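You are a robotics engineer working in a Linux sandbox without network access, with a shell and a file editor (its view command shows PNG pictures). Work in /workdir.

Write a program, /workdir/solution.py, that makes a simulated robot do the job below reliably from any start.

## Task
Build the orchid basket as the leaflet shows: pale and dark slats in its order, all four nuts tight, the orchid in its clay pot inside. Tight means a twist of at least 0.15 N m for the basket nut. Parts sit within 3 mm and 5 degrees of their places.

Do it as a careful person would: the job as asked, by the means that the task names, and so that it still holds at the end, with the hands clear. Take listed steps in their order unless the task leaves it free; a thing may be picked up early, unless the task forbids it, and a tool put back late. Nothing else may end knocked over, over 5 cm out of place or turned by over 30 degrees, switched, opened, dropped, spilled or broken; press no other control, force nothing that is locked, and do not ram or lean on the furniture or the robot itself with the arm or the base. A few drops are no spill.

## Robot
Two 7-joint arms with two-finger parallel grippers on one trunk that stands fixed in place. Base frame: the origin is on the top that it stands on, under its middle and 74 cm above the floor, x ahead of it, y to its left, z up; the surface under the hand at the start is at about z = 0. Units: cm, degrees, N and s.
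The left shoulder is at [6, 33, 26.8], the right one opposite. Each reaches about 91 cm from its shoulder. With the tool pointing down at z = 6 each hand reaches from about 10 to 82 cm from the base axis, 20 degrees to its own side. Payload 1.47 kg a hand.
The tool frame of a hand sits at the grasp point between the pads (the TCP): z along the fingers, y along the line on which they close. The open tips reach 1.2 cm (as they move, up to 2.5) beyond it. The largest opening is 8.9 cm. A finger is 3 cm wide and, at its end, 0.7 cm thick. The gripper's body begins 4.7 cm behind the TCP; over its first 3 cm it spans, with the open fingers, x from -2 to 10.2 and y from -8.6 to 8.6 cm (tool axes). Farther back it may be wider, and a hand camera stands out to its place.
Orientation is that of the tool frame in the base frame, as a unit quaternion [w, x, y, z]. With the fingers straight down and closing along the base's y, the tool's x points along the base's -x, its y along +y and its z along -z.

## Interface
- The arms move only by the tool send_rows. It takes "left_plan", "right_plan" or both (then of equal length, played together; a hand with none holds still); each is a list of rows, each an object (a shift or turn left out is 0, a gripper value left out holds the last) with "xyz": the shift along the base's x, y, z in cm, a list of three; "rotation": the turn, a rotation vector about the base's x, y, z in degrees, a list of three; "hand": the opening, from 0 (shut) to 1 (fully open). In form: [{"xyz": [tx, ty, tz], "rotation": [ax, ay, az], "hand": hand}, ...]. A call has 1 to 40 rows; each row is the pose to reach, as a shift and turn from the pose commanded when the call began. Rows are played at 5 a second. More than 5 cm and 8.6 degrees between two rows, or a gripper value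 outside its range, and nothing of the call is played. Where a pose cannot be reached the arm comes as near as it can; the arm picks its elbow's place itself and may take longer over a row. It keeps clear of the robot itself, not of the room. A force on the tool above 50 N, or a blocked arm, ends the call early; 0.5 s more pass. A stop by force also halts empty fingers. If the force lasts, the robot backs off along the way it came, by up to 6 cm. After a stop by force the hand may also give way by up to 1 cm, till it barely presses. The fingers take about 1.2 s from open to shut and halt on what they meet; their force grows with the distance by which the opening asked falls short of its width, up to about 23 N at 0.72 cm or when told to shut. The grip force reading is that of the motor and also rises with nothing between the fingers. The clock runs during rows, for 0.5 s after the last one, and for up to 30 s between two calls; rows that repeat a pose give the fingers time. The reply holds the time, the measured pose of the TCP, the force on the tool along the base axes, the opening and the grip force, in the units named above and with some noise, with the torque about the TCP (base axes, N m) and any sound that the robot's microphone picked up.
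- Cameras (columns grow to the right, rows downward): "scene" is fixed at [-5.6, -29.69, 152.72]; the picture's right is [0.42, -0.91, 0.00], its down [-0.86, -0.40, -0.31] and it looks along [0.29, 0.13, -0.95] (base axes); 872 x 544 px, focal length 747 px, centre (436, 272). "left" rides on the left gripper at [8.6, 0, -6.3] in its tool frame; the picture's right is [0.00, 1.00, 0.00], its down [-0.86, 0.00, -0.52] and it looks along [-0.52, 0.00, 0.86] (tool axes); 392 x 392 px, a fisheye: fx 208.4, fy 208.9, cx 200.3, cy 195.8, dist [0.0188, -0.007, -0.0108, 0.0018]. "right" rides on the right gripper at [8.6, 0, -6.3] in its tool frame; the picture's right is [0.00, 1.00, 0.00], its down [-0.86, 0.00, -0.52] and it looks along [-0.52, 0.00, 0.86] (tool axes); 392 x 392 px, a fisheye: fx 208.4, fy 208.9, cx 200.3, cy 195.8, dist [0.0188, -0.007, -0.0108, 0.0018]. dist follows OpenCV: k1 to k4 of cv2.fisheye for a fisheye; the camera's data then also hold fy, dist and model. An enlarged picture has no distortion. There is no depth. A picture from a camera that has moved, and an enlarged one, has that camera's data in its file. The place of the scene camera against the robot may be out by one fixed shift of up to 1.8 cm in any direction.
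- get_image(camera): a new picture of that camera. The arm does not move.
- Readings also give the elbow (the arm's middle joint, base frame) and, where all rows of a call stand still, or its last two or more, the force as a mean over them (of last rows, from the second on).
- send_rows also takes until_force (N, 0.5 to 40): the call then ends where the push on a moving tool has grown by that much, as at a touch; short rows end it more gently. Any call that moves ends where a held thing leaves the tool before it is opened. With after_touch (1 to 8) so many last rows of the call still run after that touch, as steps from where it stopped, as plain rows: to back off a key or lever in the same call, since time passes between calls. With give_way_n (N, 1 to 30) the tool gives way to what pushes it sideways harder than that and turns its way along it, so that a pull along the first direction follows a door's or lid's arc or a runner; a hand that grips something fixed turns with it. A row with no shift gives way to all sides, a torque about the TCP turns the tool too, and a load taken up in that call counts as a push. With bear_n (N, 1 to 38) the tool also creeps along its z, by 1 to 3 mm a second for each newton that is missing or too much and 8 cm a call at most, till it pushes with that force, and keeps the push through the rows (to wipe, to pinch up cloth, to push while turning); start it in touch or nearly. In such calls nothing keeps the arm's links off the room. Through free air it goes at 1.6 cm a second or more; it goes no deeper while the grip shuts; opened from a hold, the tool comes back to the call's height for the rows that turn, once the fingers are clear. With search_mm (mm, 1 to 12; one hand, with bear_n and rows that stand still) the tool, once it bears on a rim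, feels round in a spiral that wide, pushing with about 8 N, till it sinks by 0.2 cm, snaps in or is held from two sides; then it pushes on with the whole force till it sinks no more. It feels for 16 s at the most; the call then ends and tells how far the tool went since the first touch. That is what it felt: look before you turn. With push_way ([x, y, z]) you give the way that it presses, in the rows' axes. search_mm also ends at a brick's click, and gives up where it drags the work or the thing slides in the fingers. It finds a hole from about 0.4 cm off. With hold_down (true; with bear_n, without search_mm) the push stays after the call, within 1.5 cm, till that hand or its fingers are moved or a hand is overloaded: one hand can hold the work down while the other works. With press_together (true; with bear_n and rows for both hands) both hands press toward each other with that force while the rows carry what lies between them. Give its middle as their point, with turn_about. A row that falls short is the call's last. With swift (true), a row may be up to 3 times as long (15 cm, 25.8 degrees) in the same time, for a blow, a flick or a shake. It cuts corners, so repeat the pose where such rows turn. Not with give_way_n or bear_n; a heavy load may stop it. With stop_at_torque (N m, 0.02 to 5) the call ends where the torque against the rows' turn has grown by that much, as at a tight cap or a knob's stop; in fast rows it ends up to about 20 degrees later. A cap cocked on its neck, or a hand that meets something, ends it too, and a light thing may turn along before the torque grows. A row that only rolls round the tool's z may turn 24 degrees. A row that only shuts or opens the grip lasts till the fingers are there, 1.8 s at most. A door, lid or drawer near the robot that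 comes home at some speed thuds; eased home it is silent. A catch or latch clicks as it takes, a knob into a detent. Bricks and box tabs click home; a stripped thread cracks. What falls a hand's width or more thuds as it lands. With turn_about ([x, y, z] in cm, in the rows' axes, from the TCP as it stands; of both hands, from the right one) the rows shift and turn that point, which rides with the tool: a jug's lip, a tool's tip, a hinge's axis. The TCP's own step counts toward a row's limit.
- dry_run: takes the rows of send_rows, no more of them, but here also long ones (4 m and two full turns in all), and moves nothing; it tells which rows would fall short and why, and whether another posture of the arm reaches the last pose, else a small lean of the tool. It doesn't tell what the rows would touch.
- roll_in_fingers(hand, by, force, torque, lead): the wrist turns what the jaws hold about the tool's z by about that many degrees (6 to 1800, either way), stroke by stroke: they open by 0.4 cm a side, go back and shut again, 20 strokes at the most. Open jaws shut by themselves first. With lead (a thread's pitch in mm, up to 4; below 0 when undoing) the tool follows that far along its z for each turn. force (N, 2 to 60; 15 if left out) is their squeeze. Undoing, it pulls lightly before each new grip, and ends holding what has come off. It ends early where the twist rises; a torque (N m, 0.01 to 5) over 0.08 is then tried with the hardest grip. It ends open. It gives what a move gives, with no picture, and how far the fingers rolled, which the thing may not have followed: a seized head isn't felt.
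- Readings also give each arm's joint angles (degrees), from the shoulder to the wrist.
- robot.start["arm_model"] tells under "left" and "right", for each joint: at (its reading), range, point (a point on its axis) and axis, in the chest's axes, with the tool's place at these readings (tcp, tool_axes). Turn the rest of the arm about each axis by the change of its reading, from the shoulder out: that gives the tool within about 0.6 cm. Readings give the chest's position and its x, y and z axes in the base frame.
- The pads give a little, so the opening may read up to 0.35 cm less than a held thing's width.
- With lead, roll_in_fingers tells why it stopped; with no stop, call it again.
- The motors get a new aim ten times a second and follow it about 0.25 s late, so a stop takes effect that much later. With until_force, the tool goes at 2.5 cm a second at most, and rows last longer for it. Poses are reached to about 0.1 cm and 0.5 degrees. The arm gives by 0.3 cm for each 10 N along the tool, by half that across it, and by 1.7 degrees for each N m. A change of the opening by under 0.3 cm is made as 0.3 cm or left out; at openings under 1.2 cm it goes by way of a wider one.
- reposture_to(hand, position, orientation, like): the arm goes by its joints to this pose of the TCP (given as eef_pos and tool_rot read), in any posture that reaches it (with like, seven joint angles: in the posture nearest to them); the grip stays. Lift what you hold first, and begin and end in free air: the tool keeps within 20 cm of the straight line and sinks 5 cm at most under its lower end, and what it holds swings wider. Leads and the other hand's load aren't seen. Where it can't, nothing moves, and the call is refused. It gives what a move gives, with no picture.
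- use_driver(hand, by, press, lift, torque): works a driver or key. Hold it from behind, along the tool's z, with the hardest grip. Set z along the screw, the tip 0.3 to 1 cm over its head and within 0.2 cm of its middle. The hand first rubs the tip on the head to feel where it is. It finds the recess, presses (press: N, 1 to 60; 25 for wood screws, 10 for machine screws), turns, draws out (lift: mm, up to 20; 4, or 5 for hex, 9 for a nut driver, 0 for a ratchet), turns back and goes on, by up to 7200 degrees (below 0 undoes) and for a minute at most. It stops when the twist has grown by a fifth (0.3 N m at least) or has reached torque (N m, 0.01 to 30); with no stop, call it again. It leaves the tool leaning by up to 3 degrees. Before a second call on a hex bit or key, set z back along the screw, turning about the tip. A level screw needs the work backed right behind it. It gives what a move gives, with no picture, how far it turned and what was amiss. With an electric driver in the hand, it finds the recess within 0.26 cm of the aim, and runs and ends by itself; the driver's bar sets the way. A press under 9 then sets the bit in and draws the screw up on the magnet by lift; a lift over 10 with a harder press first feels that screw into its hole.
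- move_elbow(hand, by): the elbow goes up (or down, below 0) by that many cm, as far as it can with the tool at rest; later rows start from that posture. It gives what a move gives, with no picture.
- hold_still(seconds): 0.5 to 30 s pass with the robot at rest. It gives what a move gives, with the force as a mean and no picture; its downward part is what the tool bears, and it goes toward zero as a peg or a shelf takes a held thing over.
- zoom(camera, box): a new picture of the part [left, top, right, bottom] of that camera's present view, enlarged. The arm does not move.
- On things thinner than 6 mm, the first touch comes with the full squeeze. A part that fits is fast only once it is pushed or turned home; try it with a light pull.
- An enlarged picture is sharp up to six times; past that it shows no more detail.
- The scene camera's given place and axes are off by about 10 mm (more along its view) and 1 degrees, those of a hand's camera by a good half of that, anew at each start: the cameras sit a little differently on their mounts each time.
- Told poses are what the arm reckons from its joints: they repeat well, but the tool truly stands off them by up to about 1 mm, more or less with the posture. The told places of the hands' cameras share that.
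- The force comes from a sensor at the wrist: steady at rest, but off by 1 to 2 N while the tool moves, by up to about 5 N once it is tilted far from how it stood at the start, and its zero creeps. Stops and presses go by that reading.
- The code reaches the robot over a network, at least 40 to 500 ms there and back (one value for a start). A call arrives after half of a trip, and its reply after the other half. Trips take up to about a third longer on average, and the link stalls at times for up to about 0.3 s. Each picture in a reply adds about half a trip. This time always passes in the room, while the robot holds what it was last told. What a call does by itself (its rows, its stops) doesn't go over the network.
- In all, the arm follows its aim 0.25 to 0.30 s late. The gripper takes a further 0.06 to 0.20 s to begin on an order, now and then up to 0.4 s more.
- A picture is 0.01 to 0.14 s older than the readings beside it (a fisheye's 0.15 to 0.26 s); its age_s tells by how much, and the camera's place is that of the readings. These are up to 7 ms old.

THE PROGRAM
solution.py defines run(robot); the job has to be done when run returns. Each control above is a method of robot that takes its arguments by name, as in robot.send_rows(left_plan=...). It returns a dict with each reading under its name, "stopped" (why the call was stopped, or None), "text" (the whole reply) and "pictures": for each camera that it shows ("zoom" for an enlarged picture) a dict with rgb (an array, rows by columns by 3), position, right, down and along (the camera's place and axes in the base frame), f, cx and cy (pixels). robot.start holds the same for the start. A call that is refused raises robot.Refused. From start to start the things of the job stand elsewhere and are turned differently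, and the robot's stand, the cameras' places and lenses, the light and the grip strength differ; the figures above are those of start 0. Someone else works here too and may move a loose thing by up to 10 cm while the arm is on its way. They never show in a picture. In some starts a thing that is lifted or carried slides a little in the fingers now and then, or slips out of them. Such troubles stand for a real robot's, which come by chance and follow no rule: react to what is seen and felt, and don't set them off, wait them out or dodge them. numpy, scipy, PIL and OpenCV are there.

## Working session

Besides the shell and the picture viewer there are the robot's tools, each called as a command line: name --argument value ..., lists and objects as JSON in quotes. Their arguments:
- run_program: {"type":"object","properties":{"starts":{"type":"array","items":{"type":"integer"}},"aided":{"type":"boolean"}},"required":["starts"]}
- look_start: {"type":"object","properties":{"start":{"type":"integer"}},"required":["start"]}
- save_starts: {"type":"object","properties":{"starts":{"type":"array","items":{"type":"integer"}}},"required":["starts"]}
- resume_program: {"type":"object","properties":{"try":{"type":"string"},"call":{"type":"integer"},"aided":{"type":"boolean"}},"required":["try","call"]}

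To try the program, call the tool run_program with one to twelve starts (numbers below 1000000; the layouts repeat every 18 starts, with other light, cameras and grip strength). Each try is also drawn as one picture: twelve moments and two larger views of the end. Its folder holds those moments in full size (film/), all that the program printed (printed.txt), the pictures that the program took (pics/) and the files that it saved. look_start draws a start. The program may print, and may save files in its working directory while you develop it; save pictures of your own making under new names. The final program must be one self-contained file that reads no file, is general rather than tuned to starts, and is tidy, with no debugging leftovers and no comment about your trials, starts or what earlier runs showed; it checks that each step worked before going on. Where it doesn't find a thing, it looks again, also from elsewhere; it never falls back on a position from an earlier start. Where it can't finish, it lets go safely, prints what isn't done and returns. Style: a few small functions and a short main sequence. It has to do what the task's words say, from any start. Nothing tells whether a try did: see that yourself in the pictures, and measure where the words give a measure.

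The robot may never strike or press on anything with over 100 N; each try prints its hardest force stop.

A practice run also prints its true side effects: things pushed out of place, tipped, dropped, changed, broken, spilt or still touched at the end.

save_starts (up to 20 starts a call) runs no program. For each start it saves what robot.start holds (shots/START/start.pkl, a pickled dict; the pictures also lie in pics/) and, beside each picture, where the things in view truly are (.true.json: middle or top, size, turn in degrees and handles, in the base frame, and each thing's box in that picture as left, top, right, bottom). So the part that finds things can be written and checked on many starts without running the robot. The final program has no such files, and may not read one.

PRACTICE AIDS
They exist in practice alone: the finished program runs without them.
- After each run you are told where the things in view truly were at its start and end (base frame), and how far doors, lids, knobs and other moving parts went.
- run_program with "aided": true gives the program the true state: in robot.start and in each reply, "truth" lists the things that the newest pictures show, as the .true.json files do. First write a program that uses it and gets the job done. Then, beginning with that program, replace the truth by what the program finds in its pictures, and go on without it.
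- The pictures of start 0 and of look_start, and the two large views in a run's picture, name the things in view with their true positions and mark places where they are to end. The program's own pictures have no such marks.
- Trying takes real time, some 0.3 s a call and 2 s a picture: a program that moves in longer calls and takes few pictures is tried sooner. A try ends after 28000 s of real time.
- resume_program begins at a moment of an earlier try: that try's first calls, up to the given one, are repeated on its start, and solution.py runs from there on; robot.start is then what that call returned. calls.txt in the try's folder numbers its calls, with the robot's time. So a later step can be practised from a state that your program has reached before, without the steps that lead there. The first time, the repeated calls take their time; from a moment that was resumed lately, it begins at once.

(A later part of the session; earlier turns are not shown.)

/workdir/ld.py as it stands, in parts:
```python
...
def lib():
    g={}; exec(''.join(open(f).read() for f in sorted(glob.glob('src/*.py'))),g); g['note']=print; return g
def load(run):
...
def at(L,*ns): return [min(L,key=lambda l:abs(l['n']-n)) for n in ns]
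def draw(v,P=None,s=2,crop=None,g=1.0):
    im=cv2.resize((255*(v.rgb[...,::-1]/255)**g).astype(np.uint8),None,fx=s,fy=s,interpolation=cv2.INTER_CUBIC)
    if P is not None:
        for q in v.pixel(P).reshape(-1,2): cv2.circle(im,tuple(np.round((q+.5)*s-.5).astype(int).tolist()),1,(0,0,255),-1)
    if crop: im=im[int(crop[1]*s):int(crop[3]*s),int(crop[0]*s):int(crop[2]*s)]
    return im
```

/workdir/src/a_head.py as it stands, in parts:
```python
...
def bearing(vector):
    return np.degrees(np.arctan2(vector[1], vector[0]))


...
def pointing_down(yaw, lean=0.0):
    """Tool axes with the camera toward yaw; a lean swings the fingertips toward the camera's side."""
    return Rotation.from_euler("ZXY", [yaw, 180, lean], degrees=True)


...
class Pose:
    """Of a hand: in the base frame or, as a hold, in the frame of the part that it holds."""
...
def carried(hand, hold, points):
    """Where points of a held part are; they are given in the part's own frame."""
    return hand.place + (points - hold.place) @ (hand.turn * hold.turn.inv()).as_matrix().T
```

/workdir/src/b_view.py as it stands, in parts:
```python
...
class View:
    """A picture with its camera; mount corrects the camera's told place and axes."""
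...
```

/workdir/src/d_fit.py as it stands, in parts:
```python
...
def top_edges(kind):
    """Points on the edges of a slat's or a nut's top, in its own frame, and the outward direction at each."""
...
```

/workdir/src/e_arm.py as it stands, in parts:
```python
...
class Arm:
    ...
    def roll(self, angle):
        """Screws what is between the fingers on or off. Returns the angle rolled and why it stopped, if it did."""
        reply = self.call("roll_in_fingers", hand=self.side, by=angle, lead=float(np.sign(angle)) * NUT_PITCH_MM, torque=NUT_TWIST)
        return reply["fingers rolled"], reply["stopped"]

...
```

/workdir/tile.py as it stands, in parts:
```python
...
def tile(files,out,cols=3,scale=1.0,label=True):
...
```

```bash
cd /workdir && python3 - <<'E'
import pickle,glob
K=set()
for f in glob.glob('runs/024_*/calls.pkl'):
    for c in pickle.load(open(f,'rb')):
        for k,v in c['r'].items():
            if not k.startswith(('left_','right_','chest')) and k not in('t','stopped','fingers rolled','strokes'): print(f[-12:-10],c['n'],c['name'],k,v)
E
grep -h "aim " runs/024_*/notes.txt | sed 's/\[/ /g; s/\]/ /g' | awk '{if($7<0.7||$13<0.7||$17<0.55)print}' | cut -c1-150; grep -c "aim " runs/024_*/notes.txt | tr '\n' ' '
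python3 - <<'E'
import sys,os; sys.path.insert(0,'/workdir'); os.chdir('/workdir')
from ld import *; from tile import tile
g=lib(); globals().update(g); L=load('024_start60'); ims=[]
for l in at(L,117,118):
    R=Rotation.from_quat(np.roll(l['quat'],-1)); yaw=bearing(R.apply([0,1,0]))+90; hand=Pose(np.array(l['pos']),yaw,(pointing_down(yaw).inv()*R).as_rotvec(degrees=True)[1])
    print(l['n'],hand,[t for t in l['truth'] if t['centre'][2]>8 and 'slat' in t['name']])
    v=View(l,l['mount']); P=carried(hand,Pose(np.array([-2.29,-.05,2.34]),.35,-9.78),top_edges('pale')[0]); ims.append(draw(v,P,s=784/len(v.rgb)))
tile(ims,'v.png',2)
E
```

```text
56 4 get_image taken 
56 6 get_image taken 
56 8 get_image taken 
56 10 get_image taken 
56 14 get_image taken 
56 16 get_image taken 
56 18 get_image taken 
56 20 get_image taken 
56 22 get_image taken 
56 24 get_image taken 
56 26 send_rows left joints allow a turn about the tool's z of [290.0, -280.0]
56 29 send_rows left joints allow a turn about the tool's z of [150.0, -310.0]
56 30 get_image taken 
56 31 send_rows left joints allow a turn about the tool's z of [170.0, -240.0]
56 33 send_rows left joints allow a turn about the tool's z of [260.0, -230.0]
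56 34 get_image taken 
56 35 send_rows left joints allow a turn about the tool's z of [230.0, -230.0]
56 36 get_image taken 
56 37 send_rows left joints allow a turn about the tool's z of [220.0, -220.0]
56 38 get_image taken 
56 39 send_rows left joints allow a turn about the tool's z of [260.0, -230.0]
56 41 send_rows left joints allow a turn about the tool's z of [330.0, -140.0]
56 42 get_image taken 
56 43 send_rows left joints allow a turn about the tool's z of [350.0, -140.0]
56 46 send_rows right joints allow a turn about the tool's z of [240.0, -250.0]
56 48 send_rows right joints allow a turn about the tool's z of [140.0, -320.0]
56 49 get_image taken 
56 50 send_rows right joints allow a turn about the tool's z of [160.0, -340.0]
56 52 send_rows right joints allow a turn about the tool's z of [260.0, -260.0]
56 53 get_image taken 
56 54 send_rows right joints allow a turn about the tool's z of [230.0, -230.0]
56 55 get_image taken 
56 56 send_rows right joints allow a turn about the tool's z of [220.0, -220.0]
56 57 get_image taken 
56 58 send_rows right joints allow a turn about the tool's z of [250.0, -250.0]
56 60 send_rows right joints allow a turn about the tool's z of [320.0, -140.0]
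56 61 get_image taken 
56 62 send_rows right joints allow a turn about the tool's z of [340.0, -160.0]
56 65 get_image taken 
56 66 zoom 1.69 times; it has an f, cx and cy of its own 
56 68 get_image taken 
56 69 zoom 2.47 times; it has an f, cx and cy of its own 
56 70 send_rows right joints allow a turn about the tool's z of [170.0, -170.0]
56 72 send_rows right joints allow a turn about the tool's z of [180.0, -180.0]
56 73 get_image taken 
56 74 send_rows right joints allow a turn about the tool's z of [180.0, -180.0]
56 75 send_rows right joints allow a turn about the tool's z of [210.0, -210.0]
56 76 send_rows right joints allow a turn about the tool's z of [210.0, -210.0]
56 77 send_rows right joints allow a turn about the tool's z of [210.0, -210.0]
56 78 send_rows right joints allow a turn about the tool's z of [210.0, -210.0]
56 79 send_rows right joints allow a turn about the tool's z of [170.0, -170.0]
56 81 get_image taken 
56 82 zoom 1.51 times; it has an f, cx and cy of its own 
56 84 send_rows right joints allow a turn about the tool's z of [190.0, -170.0]
56 85 send_rows right joints allow a turn about the tool's z of [190.0, -170.0]
56 86 send_rows right joints allow a turn about the tool's z of [190.0, -170.0]
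56 86 send_rows stopped in row 8 (right hand) the force on the tool changed by as much as was asked; the commanded pose now lies on the row's line, as far along as the tool got
56 87 send_rows right joints allow a turn about the tool's z of [190.0, -170.0]
56 88 send_rows right joints allow a turn about the tool's z of [230.0, -240.0]
56 90 get_image taken 
56 91 zoom 1.15 times; it has an f, cx and cy of its own 
56 94 get_image taken 
56 95 send_rows right joints allow a turn about the tool's z of [270.0, -140.0]
56 97 send_rows right joints allow a turn about the tool's z of [220.0, -130.0]
56 98 get_image taken 
56 99 send_rows right joints allow a turn about the tool's z of [210.0, -130.0]
56 100 send_rows right joints allow a turn about the tool's z of [220.0, -140.0]
56 101 send_rows right joints allow a turn about the tool's z of [220.0, -140.0]
56 102 send_rows right joints allow a turn about the tool's z of [220.0, -140.0]
56 103 send_rows right joints allow a turn about the tool's z of [220.0, -130.0]
56 104 send_rows right joints allow a turn about the tool's z of [270.0, -140.0]
56 107 get_image taken 
56 108 zoom 1.66 times; it has an f, cx and cy of its own 
56 110 send_rows right joints allow a turn about the tool's z of [230.0, -130.0]
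56 111 get_image taken 
56 112 zoom 3.25 times; it has an f, cx and cy of its own 
56 113 send_rows right joints allow a turn about the tool's z of [230.0, -130.0]
56 114 send_rows right joints allow a turn about the tool's z of [230.0, -130.0]
56 115 send_rows right joints allow a turn about the tool's z of [230.0, -130.0]
56 116 send_rows right joints allow a turn about the tool's z of [230.0, -130.0]
56 117 send_rows right joints allow a turn about the tool's z of [220.0, -120.0]
56 118 send_rows right joints allow a turn about the tool's z of [220.0, -120.0]
56 119 send_rows right joints allow a turn about the tool's z of [230.0, -130.0]
56 120 get_image taken 
56 124 get_image taken 
56 125 send_rows left joints allow a turn about the tool's z of [160.0, -190.0]
56 126 get_image taken 
56 127 send_rows left joints allow a turn about the tool's z of [160.0, -190.0]
56 128 send_rows left joints allow a turn about the tool's z of [160.0, -190.0]
56 129 send_rows left joints allow a turn about the tool's z of [160.0, -190.0]
56 130 send_rows left joints allow a turn about the tool's z of [160.0, -190.0]
56 131 send_rows left joints allow a turn about the tool's z of [160.0, -190.0]
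56 132 send_rows left joints allow a turn about the tool's z of [220.0, -250.0]
56 135 get_image taken 
56 136 zoom 1.65 times; it has an f, cx and cy of its own 
56 138 send_rows left joints allow a turn about the tool's z of [140.0, -210.0]
56 139 get_image taken 
56 140 zoom 3.20 times; it has an f, cx and cy of its own 
56 141 send_rows left joints allow a turn about the tool's z of [140.0, -200.0]
56 142 send_rows left joints allow a turn about the tool's z of [140.0, -200.0]
56 143 send_rows left joints allow a turn about the tool's z of [140.0, -200.0]
56 144 send_rows left joints allow a turn about the tool's z of [140.0, -200.0]
56 145 send_rows left joints allow a turn about the tool's z of [140.0, -200.0]
56 146 send_rows left joints allow a turn about the tool's z of [150.0, -210.0]
56 147 send_rows left joints allow a turn about the tool's z of [150.0, -210.0]
56 148 send_rows left joints allow a turn about the tool's z of [140.0, -200.0]
56 149 get_image taken 
56 155 get_image taken 
56 156 send_rows right joints allow a turn about the tool's z of [90.0, -260.0]
56 158 send_rows right joints allow a turn about the tool's z of [90.0, -250.0]
56 159 get_image taken 
56 160 send_rows right joints allow a turn about the tool's z of [90.0, -250.0]
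56 161 send_rows right joints allow a turn about the tool's z of [90.0, -250.0]
56 162 send_rows right joints allow a turn about the tool's z of [90.0, -300.0]
56 163 send_rows right joints allow a turn about the tool's z of [100.0, -300.0]
56 164 send_rows right joints allow a turn about the tool's z of [100.0, -300.0]
56 165 send_rows right joints allow a turn about the tool's z of [90.0, -250.0]
56 166 send_rows right joints allow a turn about the tool's z of [100.0, -310.0]
56 168 get_image taken 
56 169 zoom 1.66 times; it has an f, cx and cy of its own 
56 171 send_rows right joints allow a turn about the tool's z of [130.0, -270.0]
56 172 get_image taken 
56 173 zoom 3.34 times; it has an f, cx and cy of its own 
56 174 send_rows right joints allow a turn about the tool's z of [120.0, -230.0]
56 175 send_rows right joints allow a turn about the tool's z of [120.0, -230.0]
56 176 send_rows right joints allow a turn about the tool's z of [120.0, -230.0]
56 177 send_rows right joints allow a turn about the tool's z of [120.0, -230.0]
56 178 send_rows right joints allow a turn about the tool's z of [120.0, -230.0]
56 179 send_rows right joints allow a turn about the tool's z of [130.0, -240.0]
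56 180 get_image taken 
56 183 get_image taken 
56 184 send_rows right joints allow a turn about the tool's z of [280.0, -190.0]
56 185 send_rows right joints allow a turn about the tool's z of [220.0, -140.0]
56 186 get_image taken 
56 187 send_rows right joints allow a turn about the tool's z of [220.0, -140.0]
56 188 send_rows right joints allow a turn about the tool's z of [210.0, -130.0]
56 189 send_rows right joints allow a turn about the tool's z of [220.0, -130.0]
56 190 send_rows right joints allow a turn about the tool's z of [220.0, -130.0]
56 191 send_rows right joints allow a turn about the tool's z of [220.0, -140.0]
56 192 send_rows right joints allow a turn about the tool's z of [280.0, -190.0]
56 195 get_image taken 
56 196 zoom 1.64 times; it has an f, cx and cy of its own 
56 198 send_rows right joints allow a turn about the tool's z of [180.0, -270.0]
56 199 get_image taken 
56 200 zoom 3.69 times; it has an f, cx and cy of its own 
56 201 send_rows right joints allow a turn about the tool's z of [180.0, -270.0]
56 202 send_rows right joints allow a turn about the tool's z of [180.0, -270.0]
56 203 send_rows right joints allow a turn about the tool's z of [180.0, -260.0]
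56 204 send_rows right joints allow a turn about the tool's z of [180.0, -270.0]
56 205 send_rows right joints allow a turn about the tool's z of [180.0, -260.0]
56 206 send_rows right joints allow a turn about the tool's z of [180.0, -260.0]
56 207 send_rows right joints allow a turn about the tool's z of [180.0, -290.0]
56 208 get_image taken 
56 210 get_image taken 
56 211 send_rows right joints allow a turn about the tool's z of [210.0, -260.0]
56 213 send_rows right joints allow a turn about the tool's z of [210.0, -230.0]
56 214 get_image taken 
56 215 send_rows right joints allow a turn about the tool's z of [210.0, -230.0]
56 216 send_rows right joints allow a turn about the tool's z of [180.0, -190.0]
56 217 send_rows right joints allow a turn about the tool's z of [180.0, -190.0]
56 218 send_rows right joints allow a turn about the tool's z of [180.0, -190.0]
56 219 send_rows right joints allow a turn about the tool's z of [210.0, -230.0]
56 220 send_rows right joints allow a turn about the tool's z of [210.0, -260.0]
56 222 get_image taken 
56 223 zoom 1.66 times; it has an f, cx and cy of its own 
56 225 send_rows right joints allow a turn about the tool's z of [270.0, -170.0]
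56 226 get_image taken 
56 227 zoom 2.79 times; it has an f, cx and cy of its own 
56 228 send_rows right joints allow a turn about the tool's z of [230.0, -130.0]
56 229 send_rows right joints allow a turn about the tool's z of [230.0, -130.0]
56 230 send_rows right joints allow a turn about the tool's z of [230.0, -130.0]
56 231 send_rows right joints allow a turn about the tool's z of [230.0, -130.0]
56 232 send_rows right joints allow a turn about the tool's z of [230.0, -130.0]
56 232 send_rows stopped in row 4 (right hand) the force on the tool changed by as much as was asked; the commanded pose now lies on the row's line, as far along as the tool got
56 233 send_rows right joints allow a turn about the tool's z of [220.0, -120.0]
56 234 send_rows right joints allow a turn about the tool's z of [220.0, -120.0]
56 235 send_rows right joints allow a turn about the tool's z of [270.0, -130.0]
56 236 get_image taken 
56 239 get_image taken 
56 240 send_rows right joints allow a turn about the tool's z of [270.0, -230.0]
56 241 send_rows right joints allow a turn about the tool's z of [240.0, -200.0]
56 242 get_image taken 
56 243 send_rows right joints allow a turn about the tool's z of [240.0, -200.0]
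56 244 send_rows right joints allow a turn about the tool's z of [200.0, -160.0]
56 245 send_rows right joints allow a turn about the tool's z of [200.0, -150.0]
56 246 send_rows right joints allow a turn about the tool's z of [200.0, -150.0]
56 247 send_rows right joints allow a turn about the tool's z of [240.0, -200.0]
56 248 send_rows right joints allow a turn about the tool's z of [270.0, -230.0]
56 251 get_image taken 
56 252 zoom 1.67 times; it has an f, cx and cy of its own 
56 254 send_rows right joints allow a turn about the tool's z of [260.0, -190.0]
56 255 get_image taken 
56 256 zoom 3.29 times; it has an f, cx and cy of its own 
56 257 send_rows right joints allow a turn about the tool's z of [260.0, -190.0]
56 258 send_rows right joints allow a turn about the tool's z of [260.0, -190.0]
56 259 send_rows right joints allow a turn about the tool's z of [250.0, -190.0]
56 260 send_rows right joints allow a turn about the tool's z of [250.0, -190.0]
56 261 send_rows right joints allow a turn about the tool's z of [260.0, -220.0]
56 262 get_image taken 
56 265 get_image taken 
56 266 send_rows right joints allow a turn about the tool's z of [250.0, -270.0]
56 267 send_rows right joints allow a turn about the tool's z of [200.0, -240.0]
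56 268 get_image taken 
56 269 send_rows right joints allow a turn about the tool's z of [200.0, -240.0]
56 270 send_rows right joints allow a turn about the tool's z of [180.0, -240.0]
56 271 send_rows right joints allow a turn about the tool's z of [180.0, -240.0]
56 272 send_rows right joints allow a turn about the tool's z of [180.0, -240.0]
56 273 send_rows right joints allow a turn about the tool's z of [200.0, -240.0]
56 274 send_rows right joints allow a turn about the tool's z of [240.0, -270.0]
56 277 get_image taken 
56 278 zoom 1.66 times; it has an f, cx and cy of its own 
56 280 send_rows right joints allow a turn about the tool's z of [130.0, -270.0]
56 281 get_image taken 
56 282 zoom 3.43 times; it has an f, cx and cy of its own 
56 283 send_rows right joints allow a turn about the tool's z of [120.0, -230.0]
56 284 send_rows right joints allow a turn about the tool's z of [120.0, -230.0]
56 285 send_rows right joints allow a turn about the tool's z of [120.0, -230.0]
56 286 send_rows right joints allow a turn about the tool's z of [120.0, -230.0]
56 287 send_rows right joints allow a turn about the tool's z of [120.0, -230.0]
56 288 send_rows right joints allow a turn about the tool's z of [110.0, -230.0]
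56 289 send_rows right joints allow a turn about the tool's z of [110.0, -230.0]
56 290 send_rows right joints allow a turn about the tool's z of [130.0, -240.0]
56 291 get_image taken 
56 295 get_image taken 
56 296 send_rows right joints allow a turn about the tool's z of [310.0, -170.0]
56 297 send_rows right joints allow a turn about the tool's z of [260.0, -110.0]
56 298 get_image taken 
56 299 send_rows right joints allow a turn about the tool's z of [260.0, -100.0]
56 300 send_rows right joints allow a turn about the tool's z of [240.0, -100.0]
56 301 send_rows right joints allow a turn about the tool's z of [250.0, -100.0]
56 302 send_rows right joints allow a turn about the tool's z of [250.0, -100.0]
56 303 send_rows right joints allow a turn about the tool's z of [290.0, -110.0]
56 304 send_rows right joints allow a turn about the tool's z of [310.0, -170.0]
< truncated lines 234-7423 >
....0]
55 308 send_rows right joints allow a turn about the tool's z of [110.0, -290.0]
55 309 send_rows right joints allow a turn about the tool's z of [140.0, -290.0]
55 310 send_rows right joints allow a turn about the tool's z of [140.0, -290.0]
55 311 send_rows right joints allow a turn about the tool's z of [140.0, -290.0]
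55 312 send_rows right joints allow a turn about the tool's z of [110.0, -290.0]
55 312 send_rows stopped in row 4 (right hand) the held thing left the tool; the commanded pose is now the measured one
55 313 send_rows right joints allow a turn about the tool's z of [100.0, -240.0]
55 314 get_image taken 
55 317 get_image taken 
55 318 send_rows right joints allow a turn about the tool's z of [280.0, -240.0]
55 319 send_rows right joints allow a turn about the tool's z of [240.0, -200.0]
55 320 get_image taken 
55 321 send_rows right joints allow a turn about the tool's z of [230.0, -200.0]
55 322 send_rows right joints allow a turn about the tool's z of [210.0, -200.0]
55 323 send_rows right joints allow a turn about the tool's z of [210.0, -200.0]
55 324 send_rows right joints allow a turn about the tool's z of [210.0, -200.0]
55 325 send_rows right joints allow a turn about the tool's z of [230.0, -200.0]
55 326 send_rows right joints allow a turn about the tool's z of [280.0, -240.0]
55 328 get_image taken 
55 329 zoom 1.83 times; it has an f, cx and cy of its own 
55 331 send_rows right joints allow a turn about the tool's z of [290.0, -180.0]
55 332 get_image taken 
55 333 zoom 4.40 times; it has an f, cx and cy of its own 
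55 334 send_rows right joints allow a turn about the tool's z of [240.0, -180.0]
55 335 send_rows right joints allow a turn about the tool's z of [290.0, -180.0]
55 336 send_rows right joints allow a turn about the tool's z of [290.0, -180.0]
55 337 send_rows right joints allow a turn about the tool's z of [290.0, -180.0]
55 338 send_rows right joints allow a turn about the tool's z of [170.0, -160.0]
55 339 send_rows right joints allow a turn about the tool's z of [170.0, -160.0]
55 340 send_rows right joints allow a turn about the tool's z of [290.0, -210.0]
55 341 get_image taken 
55 344 get_image taken 
55 345 send_rows right joints allow a turn about the tool's z of [130.0, -220.0]
55 346 send_rows right joints allow a turn about the tool's z of [130.0, -220.0]
55 347 get_image taken 
55 348 send_rows right joints allow a turn about the tool's z of [130.0, -230.0]
55 349 send_rows right joints allow a turn about the tool's z of [130.0, -230.0]
55 350 send_rows right joints allow a turn about the tool's z of [170.0, -260.0]
55 351 send_rows right joints allow a turn about the tool's z of [170.0, -260.0]
55 352 send_rows right joints allow a turn about the tool's z of [170.0, -260.0]
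55 353 send_rows right joints allow a turn about the tool's z of [130.0, -230.0]
55 354 send_rows right joints allow a turn about the tool's z of [120.0, -220.0]
55 357 get_image taken 
55 358 zoom 1.83 times; it has an f, cx and cy of its own 
55 360 send_rows right joints allow a turn about the tool's z of [220.0, -250.0]
55 361 get_image taken 
55 362 zoom 3.83 times; it has an f, cx and cy of its own 
55 363 send_rows right joints allow a turn about the tool's z of [220.0, -250.0]
55 364 send_rows right joints allow a turn about the tool's z of [220.0, -250.0]
55 365 send_rows right joints allow a turn about the tool's z of [200.0, -230.0]
55 365 send_rows stopped in row 13 (right hand) the force on the tool changed by as much as was asked; the commanded pose now lies on the row's line, as far along as the tool got
55 366 send_rows right joints allow a turn about the tool's z of [200.0, -230.0]
55 367 send_rows right joints allow a turn about the tool's z of [210.0, -270.0]
55 368 get_image taken 
55 371 get_image taken 
55 372 send_rows right joints allow a turn about the tool's z of [180.0, -300.0]
55 373 send_rows right joints allow a turn about the tool's z of [130.0, -270.0]
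55 374 get_image taken 
55 375 send_rows right joints allow a turn about the tool's z of [130.0, -240.0]
55 376 send_rows right joints allow a turn about the tool's z of [120.0, -230.0]
55 377 send_rows right joints allow a turn about the tool's z of [120.0, -230.0]
55 378 send_rows right joints allow a turn about the tool's z of [120.0, -230.0]
55 379 send_rows right joints allow a turn about the tool's z of [130.0, -240.0]
55 380 send_rows right joints allow a turn about the tool's z of [180.0, -300.0]
55 384 get_image taken 
55 385 zoom 1.84 times; it has an f, cx and cy of its own 
55 387 send_rows right joints allow a turn about the tool's z of [190.0, -260.0]
55 388 get_image taken 
55 389 zoom 3.94 times; it has an f, cx and cy of its own 
55 390 send_rows right joints allow a turn about the tool's z of [190.0, -260.0]
55 391 send_rows right joints allow a turn about the tool's z of [190.0, -260.0]
55 392 send_rows right joints allow a turn about the tool's z of [190.0, -260.0]
55 392 send_rows stopped in row 13 (right hand) the force on the tool changed by as much as was asked; the commanded pose now lies on the row's line, as far along as the tool got
55 393 send_rows right joints allow a turn about the tool's z of [190.0, -260.0]
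55 394 send_rows right joints allow a turn about the tool's z of [190.0, -290.0]
55 395 get_image taken 
55 400 get_image taken 
55 401 send_rows left joints allow a turn about the tool's z of [260.0, -230.0]
55 402 send_rows left joints allow a turn about the tool's z of [230.0, -210.0]
55 403 get_image taken 
55 404 send_rows left joints allow a turn about the tool's z of [200.0, -170.0]
55 405 send_rows left joints allow a turn about the tool's z of [200.0, -170.0]
55 406 send_rows left joints allow a turn about the tool's z of [200.0, -170.0]
55 407 send_rows left joints allow a turn about the tool's z of [190.0, -160.0]
55 408 send_rows left joints allow a turn about the tool's z of [190.0, -160.0]
55 409 send_rows left joints allow a turn about the tool's z of [190.0, -160.0]
55 410 send_rows left joints allow a turn about the tool's z of [200.0, -210.0]
55 411 send_rows left joints allow a turn about the tool's z of [260.0, -230.0]
55 414 get_image taken 
55 415 zoom 1.81 times; it has an f, cx and cy of its own 
55 417 send_rows left joints allow a turn about the tool's z of [170.0, -220.0]
55 418 get_image taken 
55 419 zoom 3.92 times; it has an f, cx and cy of its own 
55 420 send_rows left joints allow a turn about the tool's z of [170.0, -200.0]
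55 421 send_rows left joints allow a turn about the tool's z of [170.0, -200.0]
55 422 send_rows left joints allow a turn about the tool's z of [170.0, -200.0]
55 423 send_rows left joints allow a turn about the tool's z of [190.0, -220.0]
55 423 send_rows stopped in row 10 (left hand) the force on the tool changed by as much as was asked; the commanded pose now lies on the row's line, as far along as the tool got
55 424 send_rows left joints allow a turn about the tool's z of [190.0, -220.0]
55 425 send_rows left joints allow a turn about the tool's z of [160.0, -190.0]
55 426 get_image taken 
55 428 reposture_to the left forearm leant on something, up to 58 N 
55 428 reposture_to hardest press of base, trunk or arm so far 56 N
55 428 reposture_to stops so far 1
55 428 reposture_to stopped (left hand) the arm was blocked; the commanded pose is now the measured one
55 429 get_image taken 
55 430 send_rows left joints allow a turn about the tool's z of [260.0, -210.0]
55 430 send_rows hardest press of base, trunk or arm so far 56 N
55 430 send_rows stops so far 1
55 431 reposture_to hardest press of base, trunk or arm so far 56 N
55 431 reposture_to stops so far 1
55 432 send_rows left joints allow a turn about the tool's z of [260.0, -180.0]
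55 432 send_rows hardest press of base, trunk or arm so far 56 N
55 432 send_rows stops so far 1
55 433 get_image taken 
55 434 send_rows left joints allow a turn about the tool's z of [260.0, -180.0]
55 434 send_rows hardest press of base, trunk or arm so far 56 N
55 434 send_rows stops so far 1
55 435 send_rows left joints allow a turn about the tool's z of [260.0, -70.0]
55 435 send_rows hardest press of base, trunk or arm so far 56 N
55 435 send_rows stops so far 1
55 436 send_rows left joints allow a turn about the tool's z of [260.0, -60.0]
55 436 send_rows hardest press of base, trunk or arm so far 56 N
55 436 send_rows stops so far 1
55 437 send_rows left joints allow a turn about the tool's z of [260.0, -60.0]
55 437 send_rows hardest press of base, trunk or arm so far 56 N
55 437 send_rows stops so far 1
55 438 send_rows left joints allow a turn about the tool's z of [260.0, -180.0]
55 438 send_rows hardest press of base, trunk or arm so far 56 N
55 438 send_rows stops so far 1
55 439 send_rows left joints allow a turn about the tool's z of [300.0, -190.0]
55 439 send_rows hardest press of base, trunk or arm so far 56 N
55 439 send_rows stops so far 1
55 440 reposture_to the left forearm leant on something, up to 37 N 
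55 440 reposture_to hardest press of base, trunk or arm so far 56 N
55 440 reposture_to stops so far 2
55 440 reposture_to stopped (left hand) the arm was blocked; the commanded pose is now the measured one
55 441 reposture_to the left forearm leant on something, up to 17 N 
55 441 reposture_to hardest press of base, trunk or arm so far 56 N
55 441 reposture_to stops so far 3
55 441 reposture_to stopped (left hand) the arm was blocked (forearm on something outside); the commanded pose is now the measured one
55 442 reposture_to the left forearm leant on something, up to 16 N 
55 442 reposture_to hardest press of base, trunk or arm so far 56 N
55 442 reposture_to stops so far 4
55 442 reposture_to stopped (left hand) the arm was blocked; the commanded pose is now the measured one
55 443 reposture_to the left forearm leant on something, up to 60 N 
55 443 reposture_to hardest press of base, trunk or arm so far 56 N
55 443 reposture_to stops so far 5
55 443 reposture_to stopped (left hand) the arm was blocked (forearm on something outside); the commanded pose is now the measured one
55 444 reposture_to hardest press of base, trunk or arm so far 56 N
55 444 reposture_to stops so far 5
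55 445 send_rows left joints allow a turn about the tool's z of [260.0, -180.0]
55 445 send_rows hardest press of base, trunk or arm so far 56 N
55 445 send_rows stops so far 5
55 446 send_rows left joints allow a turn about the tool's z of [260.0, -70.0]
55 446 send_rows hardest press of base, trunk or arm so far 56 N
55 446 send_rows stops so far 5
55 446 send_rows stopped in row 15 (left hand) the force on the tool changed by as much as was asked; the commanded pose now lies on the row's line, as far along as the tool got
55 447 send_rows left joints allow a turn about the tool's z of [260.0, -70.0]
55 447 send_rows hardest press of base, trunk or arm so far 56 N
55 447 send_rows stops so far 5
55 448 send_rows left joints allow a turn about the tool's z of [300.0, -190.0]
55 448 send_rows hardest press of base, trunk or arm so far 56 N
55 448 send_rows stops so far 5
55 449 reposture_to hardest press of base, trunk or arm so far 56 N
55 449 reposture_to stops so far 5
55 450 zoom 3.90 times; it has an f, cx and cy of its own 
 300 #129    aim  -0.09 -0.04  2.76  0.80  -0.07 -0.02  2.77  0.58 0.08 1.00 rod  -0.08  0.12  0.45
 346 #156    aim   0.15 -0.04  2.68  0.67   0.18 -0.02  2.76  0.01 -0.25 1.00 rod   0.01 -0.04  0.85
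 272 #118    aim  -2.3  -0.08  2.4   0.60  -2.29 -0.05  2.34  0.35 -9.78 0.50 rod  -0.02 -0.09  0.80
 282 #126    aim  -2.28 -0.06  2.42  0.54  -2.27 -0.03  2.31  0.43 -9.97 0.43 rod  -0.02 -0.09  0.80
 292 #134    aim  -2.26 -0.06  2.44  0.51  -2.24 -0.04  2.31  0.38 -9.92 0.47 rod  -0.05 -0.07  0.80
 301 #142    aim  -2.25 -0.05  2.41  0.52  -2.25 -0.03  2.36  0.47 -10.59 0.47 rod  -0.03 -0.03  0.80
 460 #225    aim  -0.22 -0.13  2.77  0.68  -0.2  -0.11  2.8   -0.74 1.24 0.53 rod   0.09 -0.1   0.80
 471 #233    aim  -0.19 -0.18  2.73  0.71  -0.22 -0.16  2.81  -0.67 0.79 0.53 rod   0.13 -0.06  0.80
 482 #241    aim  -0.21 -0.16  2.76  0.68  -0.21 -0.15  2.85  -0.62 0.83 0.50 rod   0.1  -0.06  0.90
 493 #249    aim  -0.15 -0.15  2.77  0.66  -0.16 -0.14  2.86  -0.70 0.93 0.53 rod   0.07 -0.06  1.00
 599 #303    aim  -0.26 -0.08  2.13  0.54  -0.22 -0.06  2.12  0.12 -5.19 0.43 rod  -0.03  0.06  1.00
 609 #311    aim  -0.6  -0.04  1.9   0.55  -0.6  -0.03  1.86  0.34 -6.08 0.53 rod  -0.04  0.01  1.00
 618 #319    aim  -0.23 -0.02  2.    0.52  -0.29  0.02  1.64  0.21 -6.14 0.57 rod  -0.07 -0.11  1.00
 628 #327    aim  -0.28 -0.05  2.11  0.52  -0.17 -0.09  2.54  -0.00 -5.19 0.53 rod  -0.01  0.02  1.00
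2073 #814    aim   0.08 -0.17  3.31  0.83  -0.   -0.14  3.21  0.00 1.49 0.93 rod   0.03 -0.15  0.50
 815 #429    aim   4.2  -0.02  2.57  0.45  4.14 0.01 2.46  -0.51 -16.94 0.46 rod   0.01 -0.06  0.85
 824 #437    aim  0.1  0.07 2.19  0.43  0.4  0.22 2.61  -0.07 -14.48 0.44 rod  -0.   -0.01  0.85
 834 #445    aim  0.39 0.06 2.65  0.46  0.34 0.09 2.43  0.92 -11.77 0.47 rod  -0.02 -0.03  0.75
 843 #453    aim  0.32 0.04 2.47  0.52  0.31 0.09 2.44  1.05 -12.80 0.47 rod  0.01 0.01  0.80
 891 #475    aim  3.97 0.   2.93  0.38  4.98 0.03 3.32  0.05 -26.01 0.64 rod  -0.08  0.07  0.85
 900 #483    aim   4.61 -0.03  3.24  0.49   5.1  -0.09  3.39  0.03 -25.32 0.46 rod  -0.04  0.07  0.85
 909 #491    aim  4.76 0.12 3.2   0.52  5.19 0.21 3.39  1.84 -26.56 0.57 rod  -0.03  0.09  0.85
 919 #499    aim   3.29 -0.02  2.57  0.51  3.19 0.02 2.5   0.70 -25.42 0.47 rod  -0.06  0.06  0.70
 562 #265    aim   1.53 -0.1   2.83  0.84   1.51 -0.06  2.69  0.57 0.79 0.97 rod   0.1  -0.02  0.50
 999 #497    aim  -0.01 -0.03  2.71  0.49  -0.02 -0.05  2.6   1.13 -0.33 0.47 rod  -0.05 -0.01  0.90
1009 #505    aim  -0.05  0.02  2.61  0.40  -0.04  0.07  2.51  0.34 1.39 0.40 rod  -0.06 -0.03  0.90
1019 #513    aim  -0.09  0.01  2.5   0.43  -0.07  0.    2.46  0.44 0.67 0.47 rod  -0.06  0.02  0.85
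1029 #521    aim  -0.07 -0.05  2.55  0.48  -0.05 -0.04  2.5   -0.53 1.19 0.43 rod  -0.07  0.02  0.85
runs/024_start54/notes.txt:21 runs/024_start55/notes.txt:11 runs/024_start56/notes.txt:18 runs/024_start57/notes.txt:11 runs/024_start58/notes.txt:16 runs/024_start60/notes.txt:32 runs/024_start61/notes.txt:26 runs/024_start62/notes.txt:16 runs/024_start66/notes.txt:23 runs/024_start67/notes.txt:18 runs/024_start69/notes.txt:18 runs/024_start71/notes.txt:18 117 Pose(place=array([ 40.05, -15.78,  15.8 ]), yaw=np.float64(90.97246318725264), lean=np.float64(-0.16206963245544095)) [{'name': 'pale basket slat', 'centre': [40.0, -12.9, 13.7], 'size': [15.6, 2.0, 1.2], 'yaw': 91.0, 'tilt': 0, 'foot_top_z': [13.1, 14.3]}]
118 Pose(place=array([ 40.05, -15.78,  15.8 ]), yaw=np.float64(90.97246318725264), lean=np.float64(-0.16206963245544095)) [{'name': 'pale basket slat', 'centre': [40.0, -12.9, 13.7], 'size': [15.6, 2.0, 1.2], 'yaw': 91.0, 'tilt': 0, 'foot_top_z': [13.1, 14.3]}]
```

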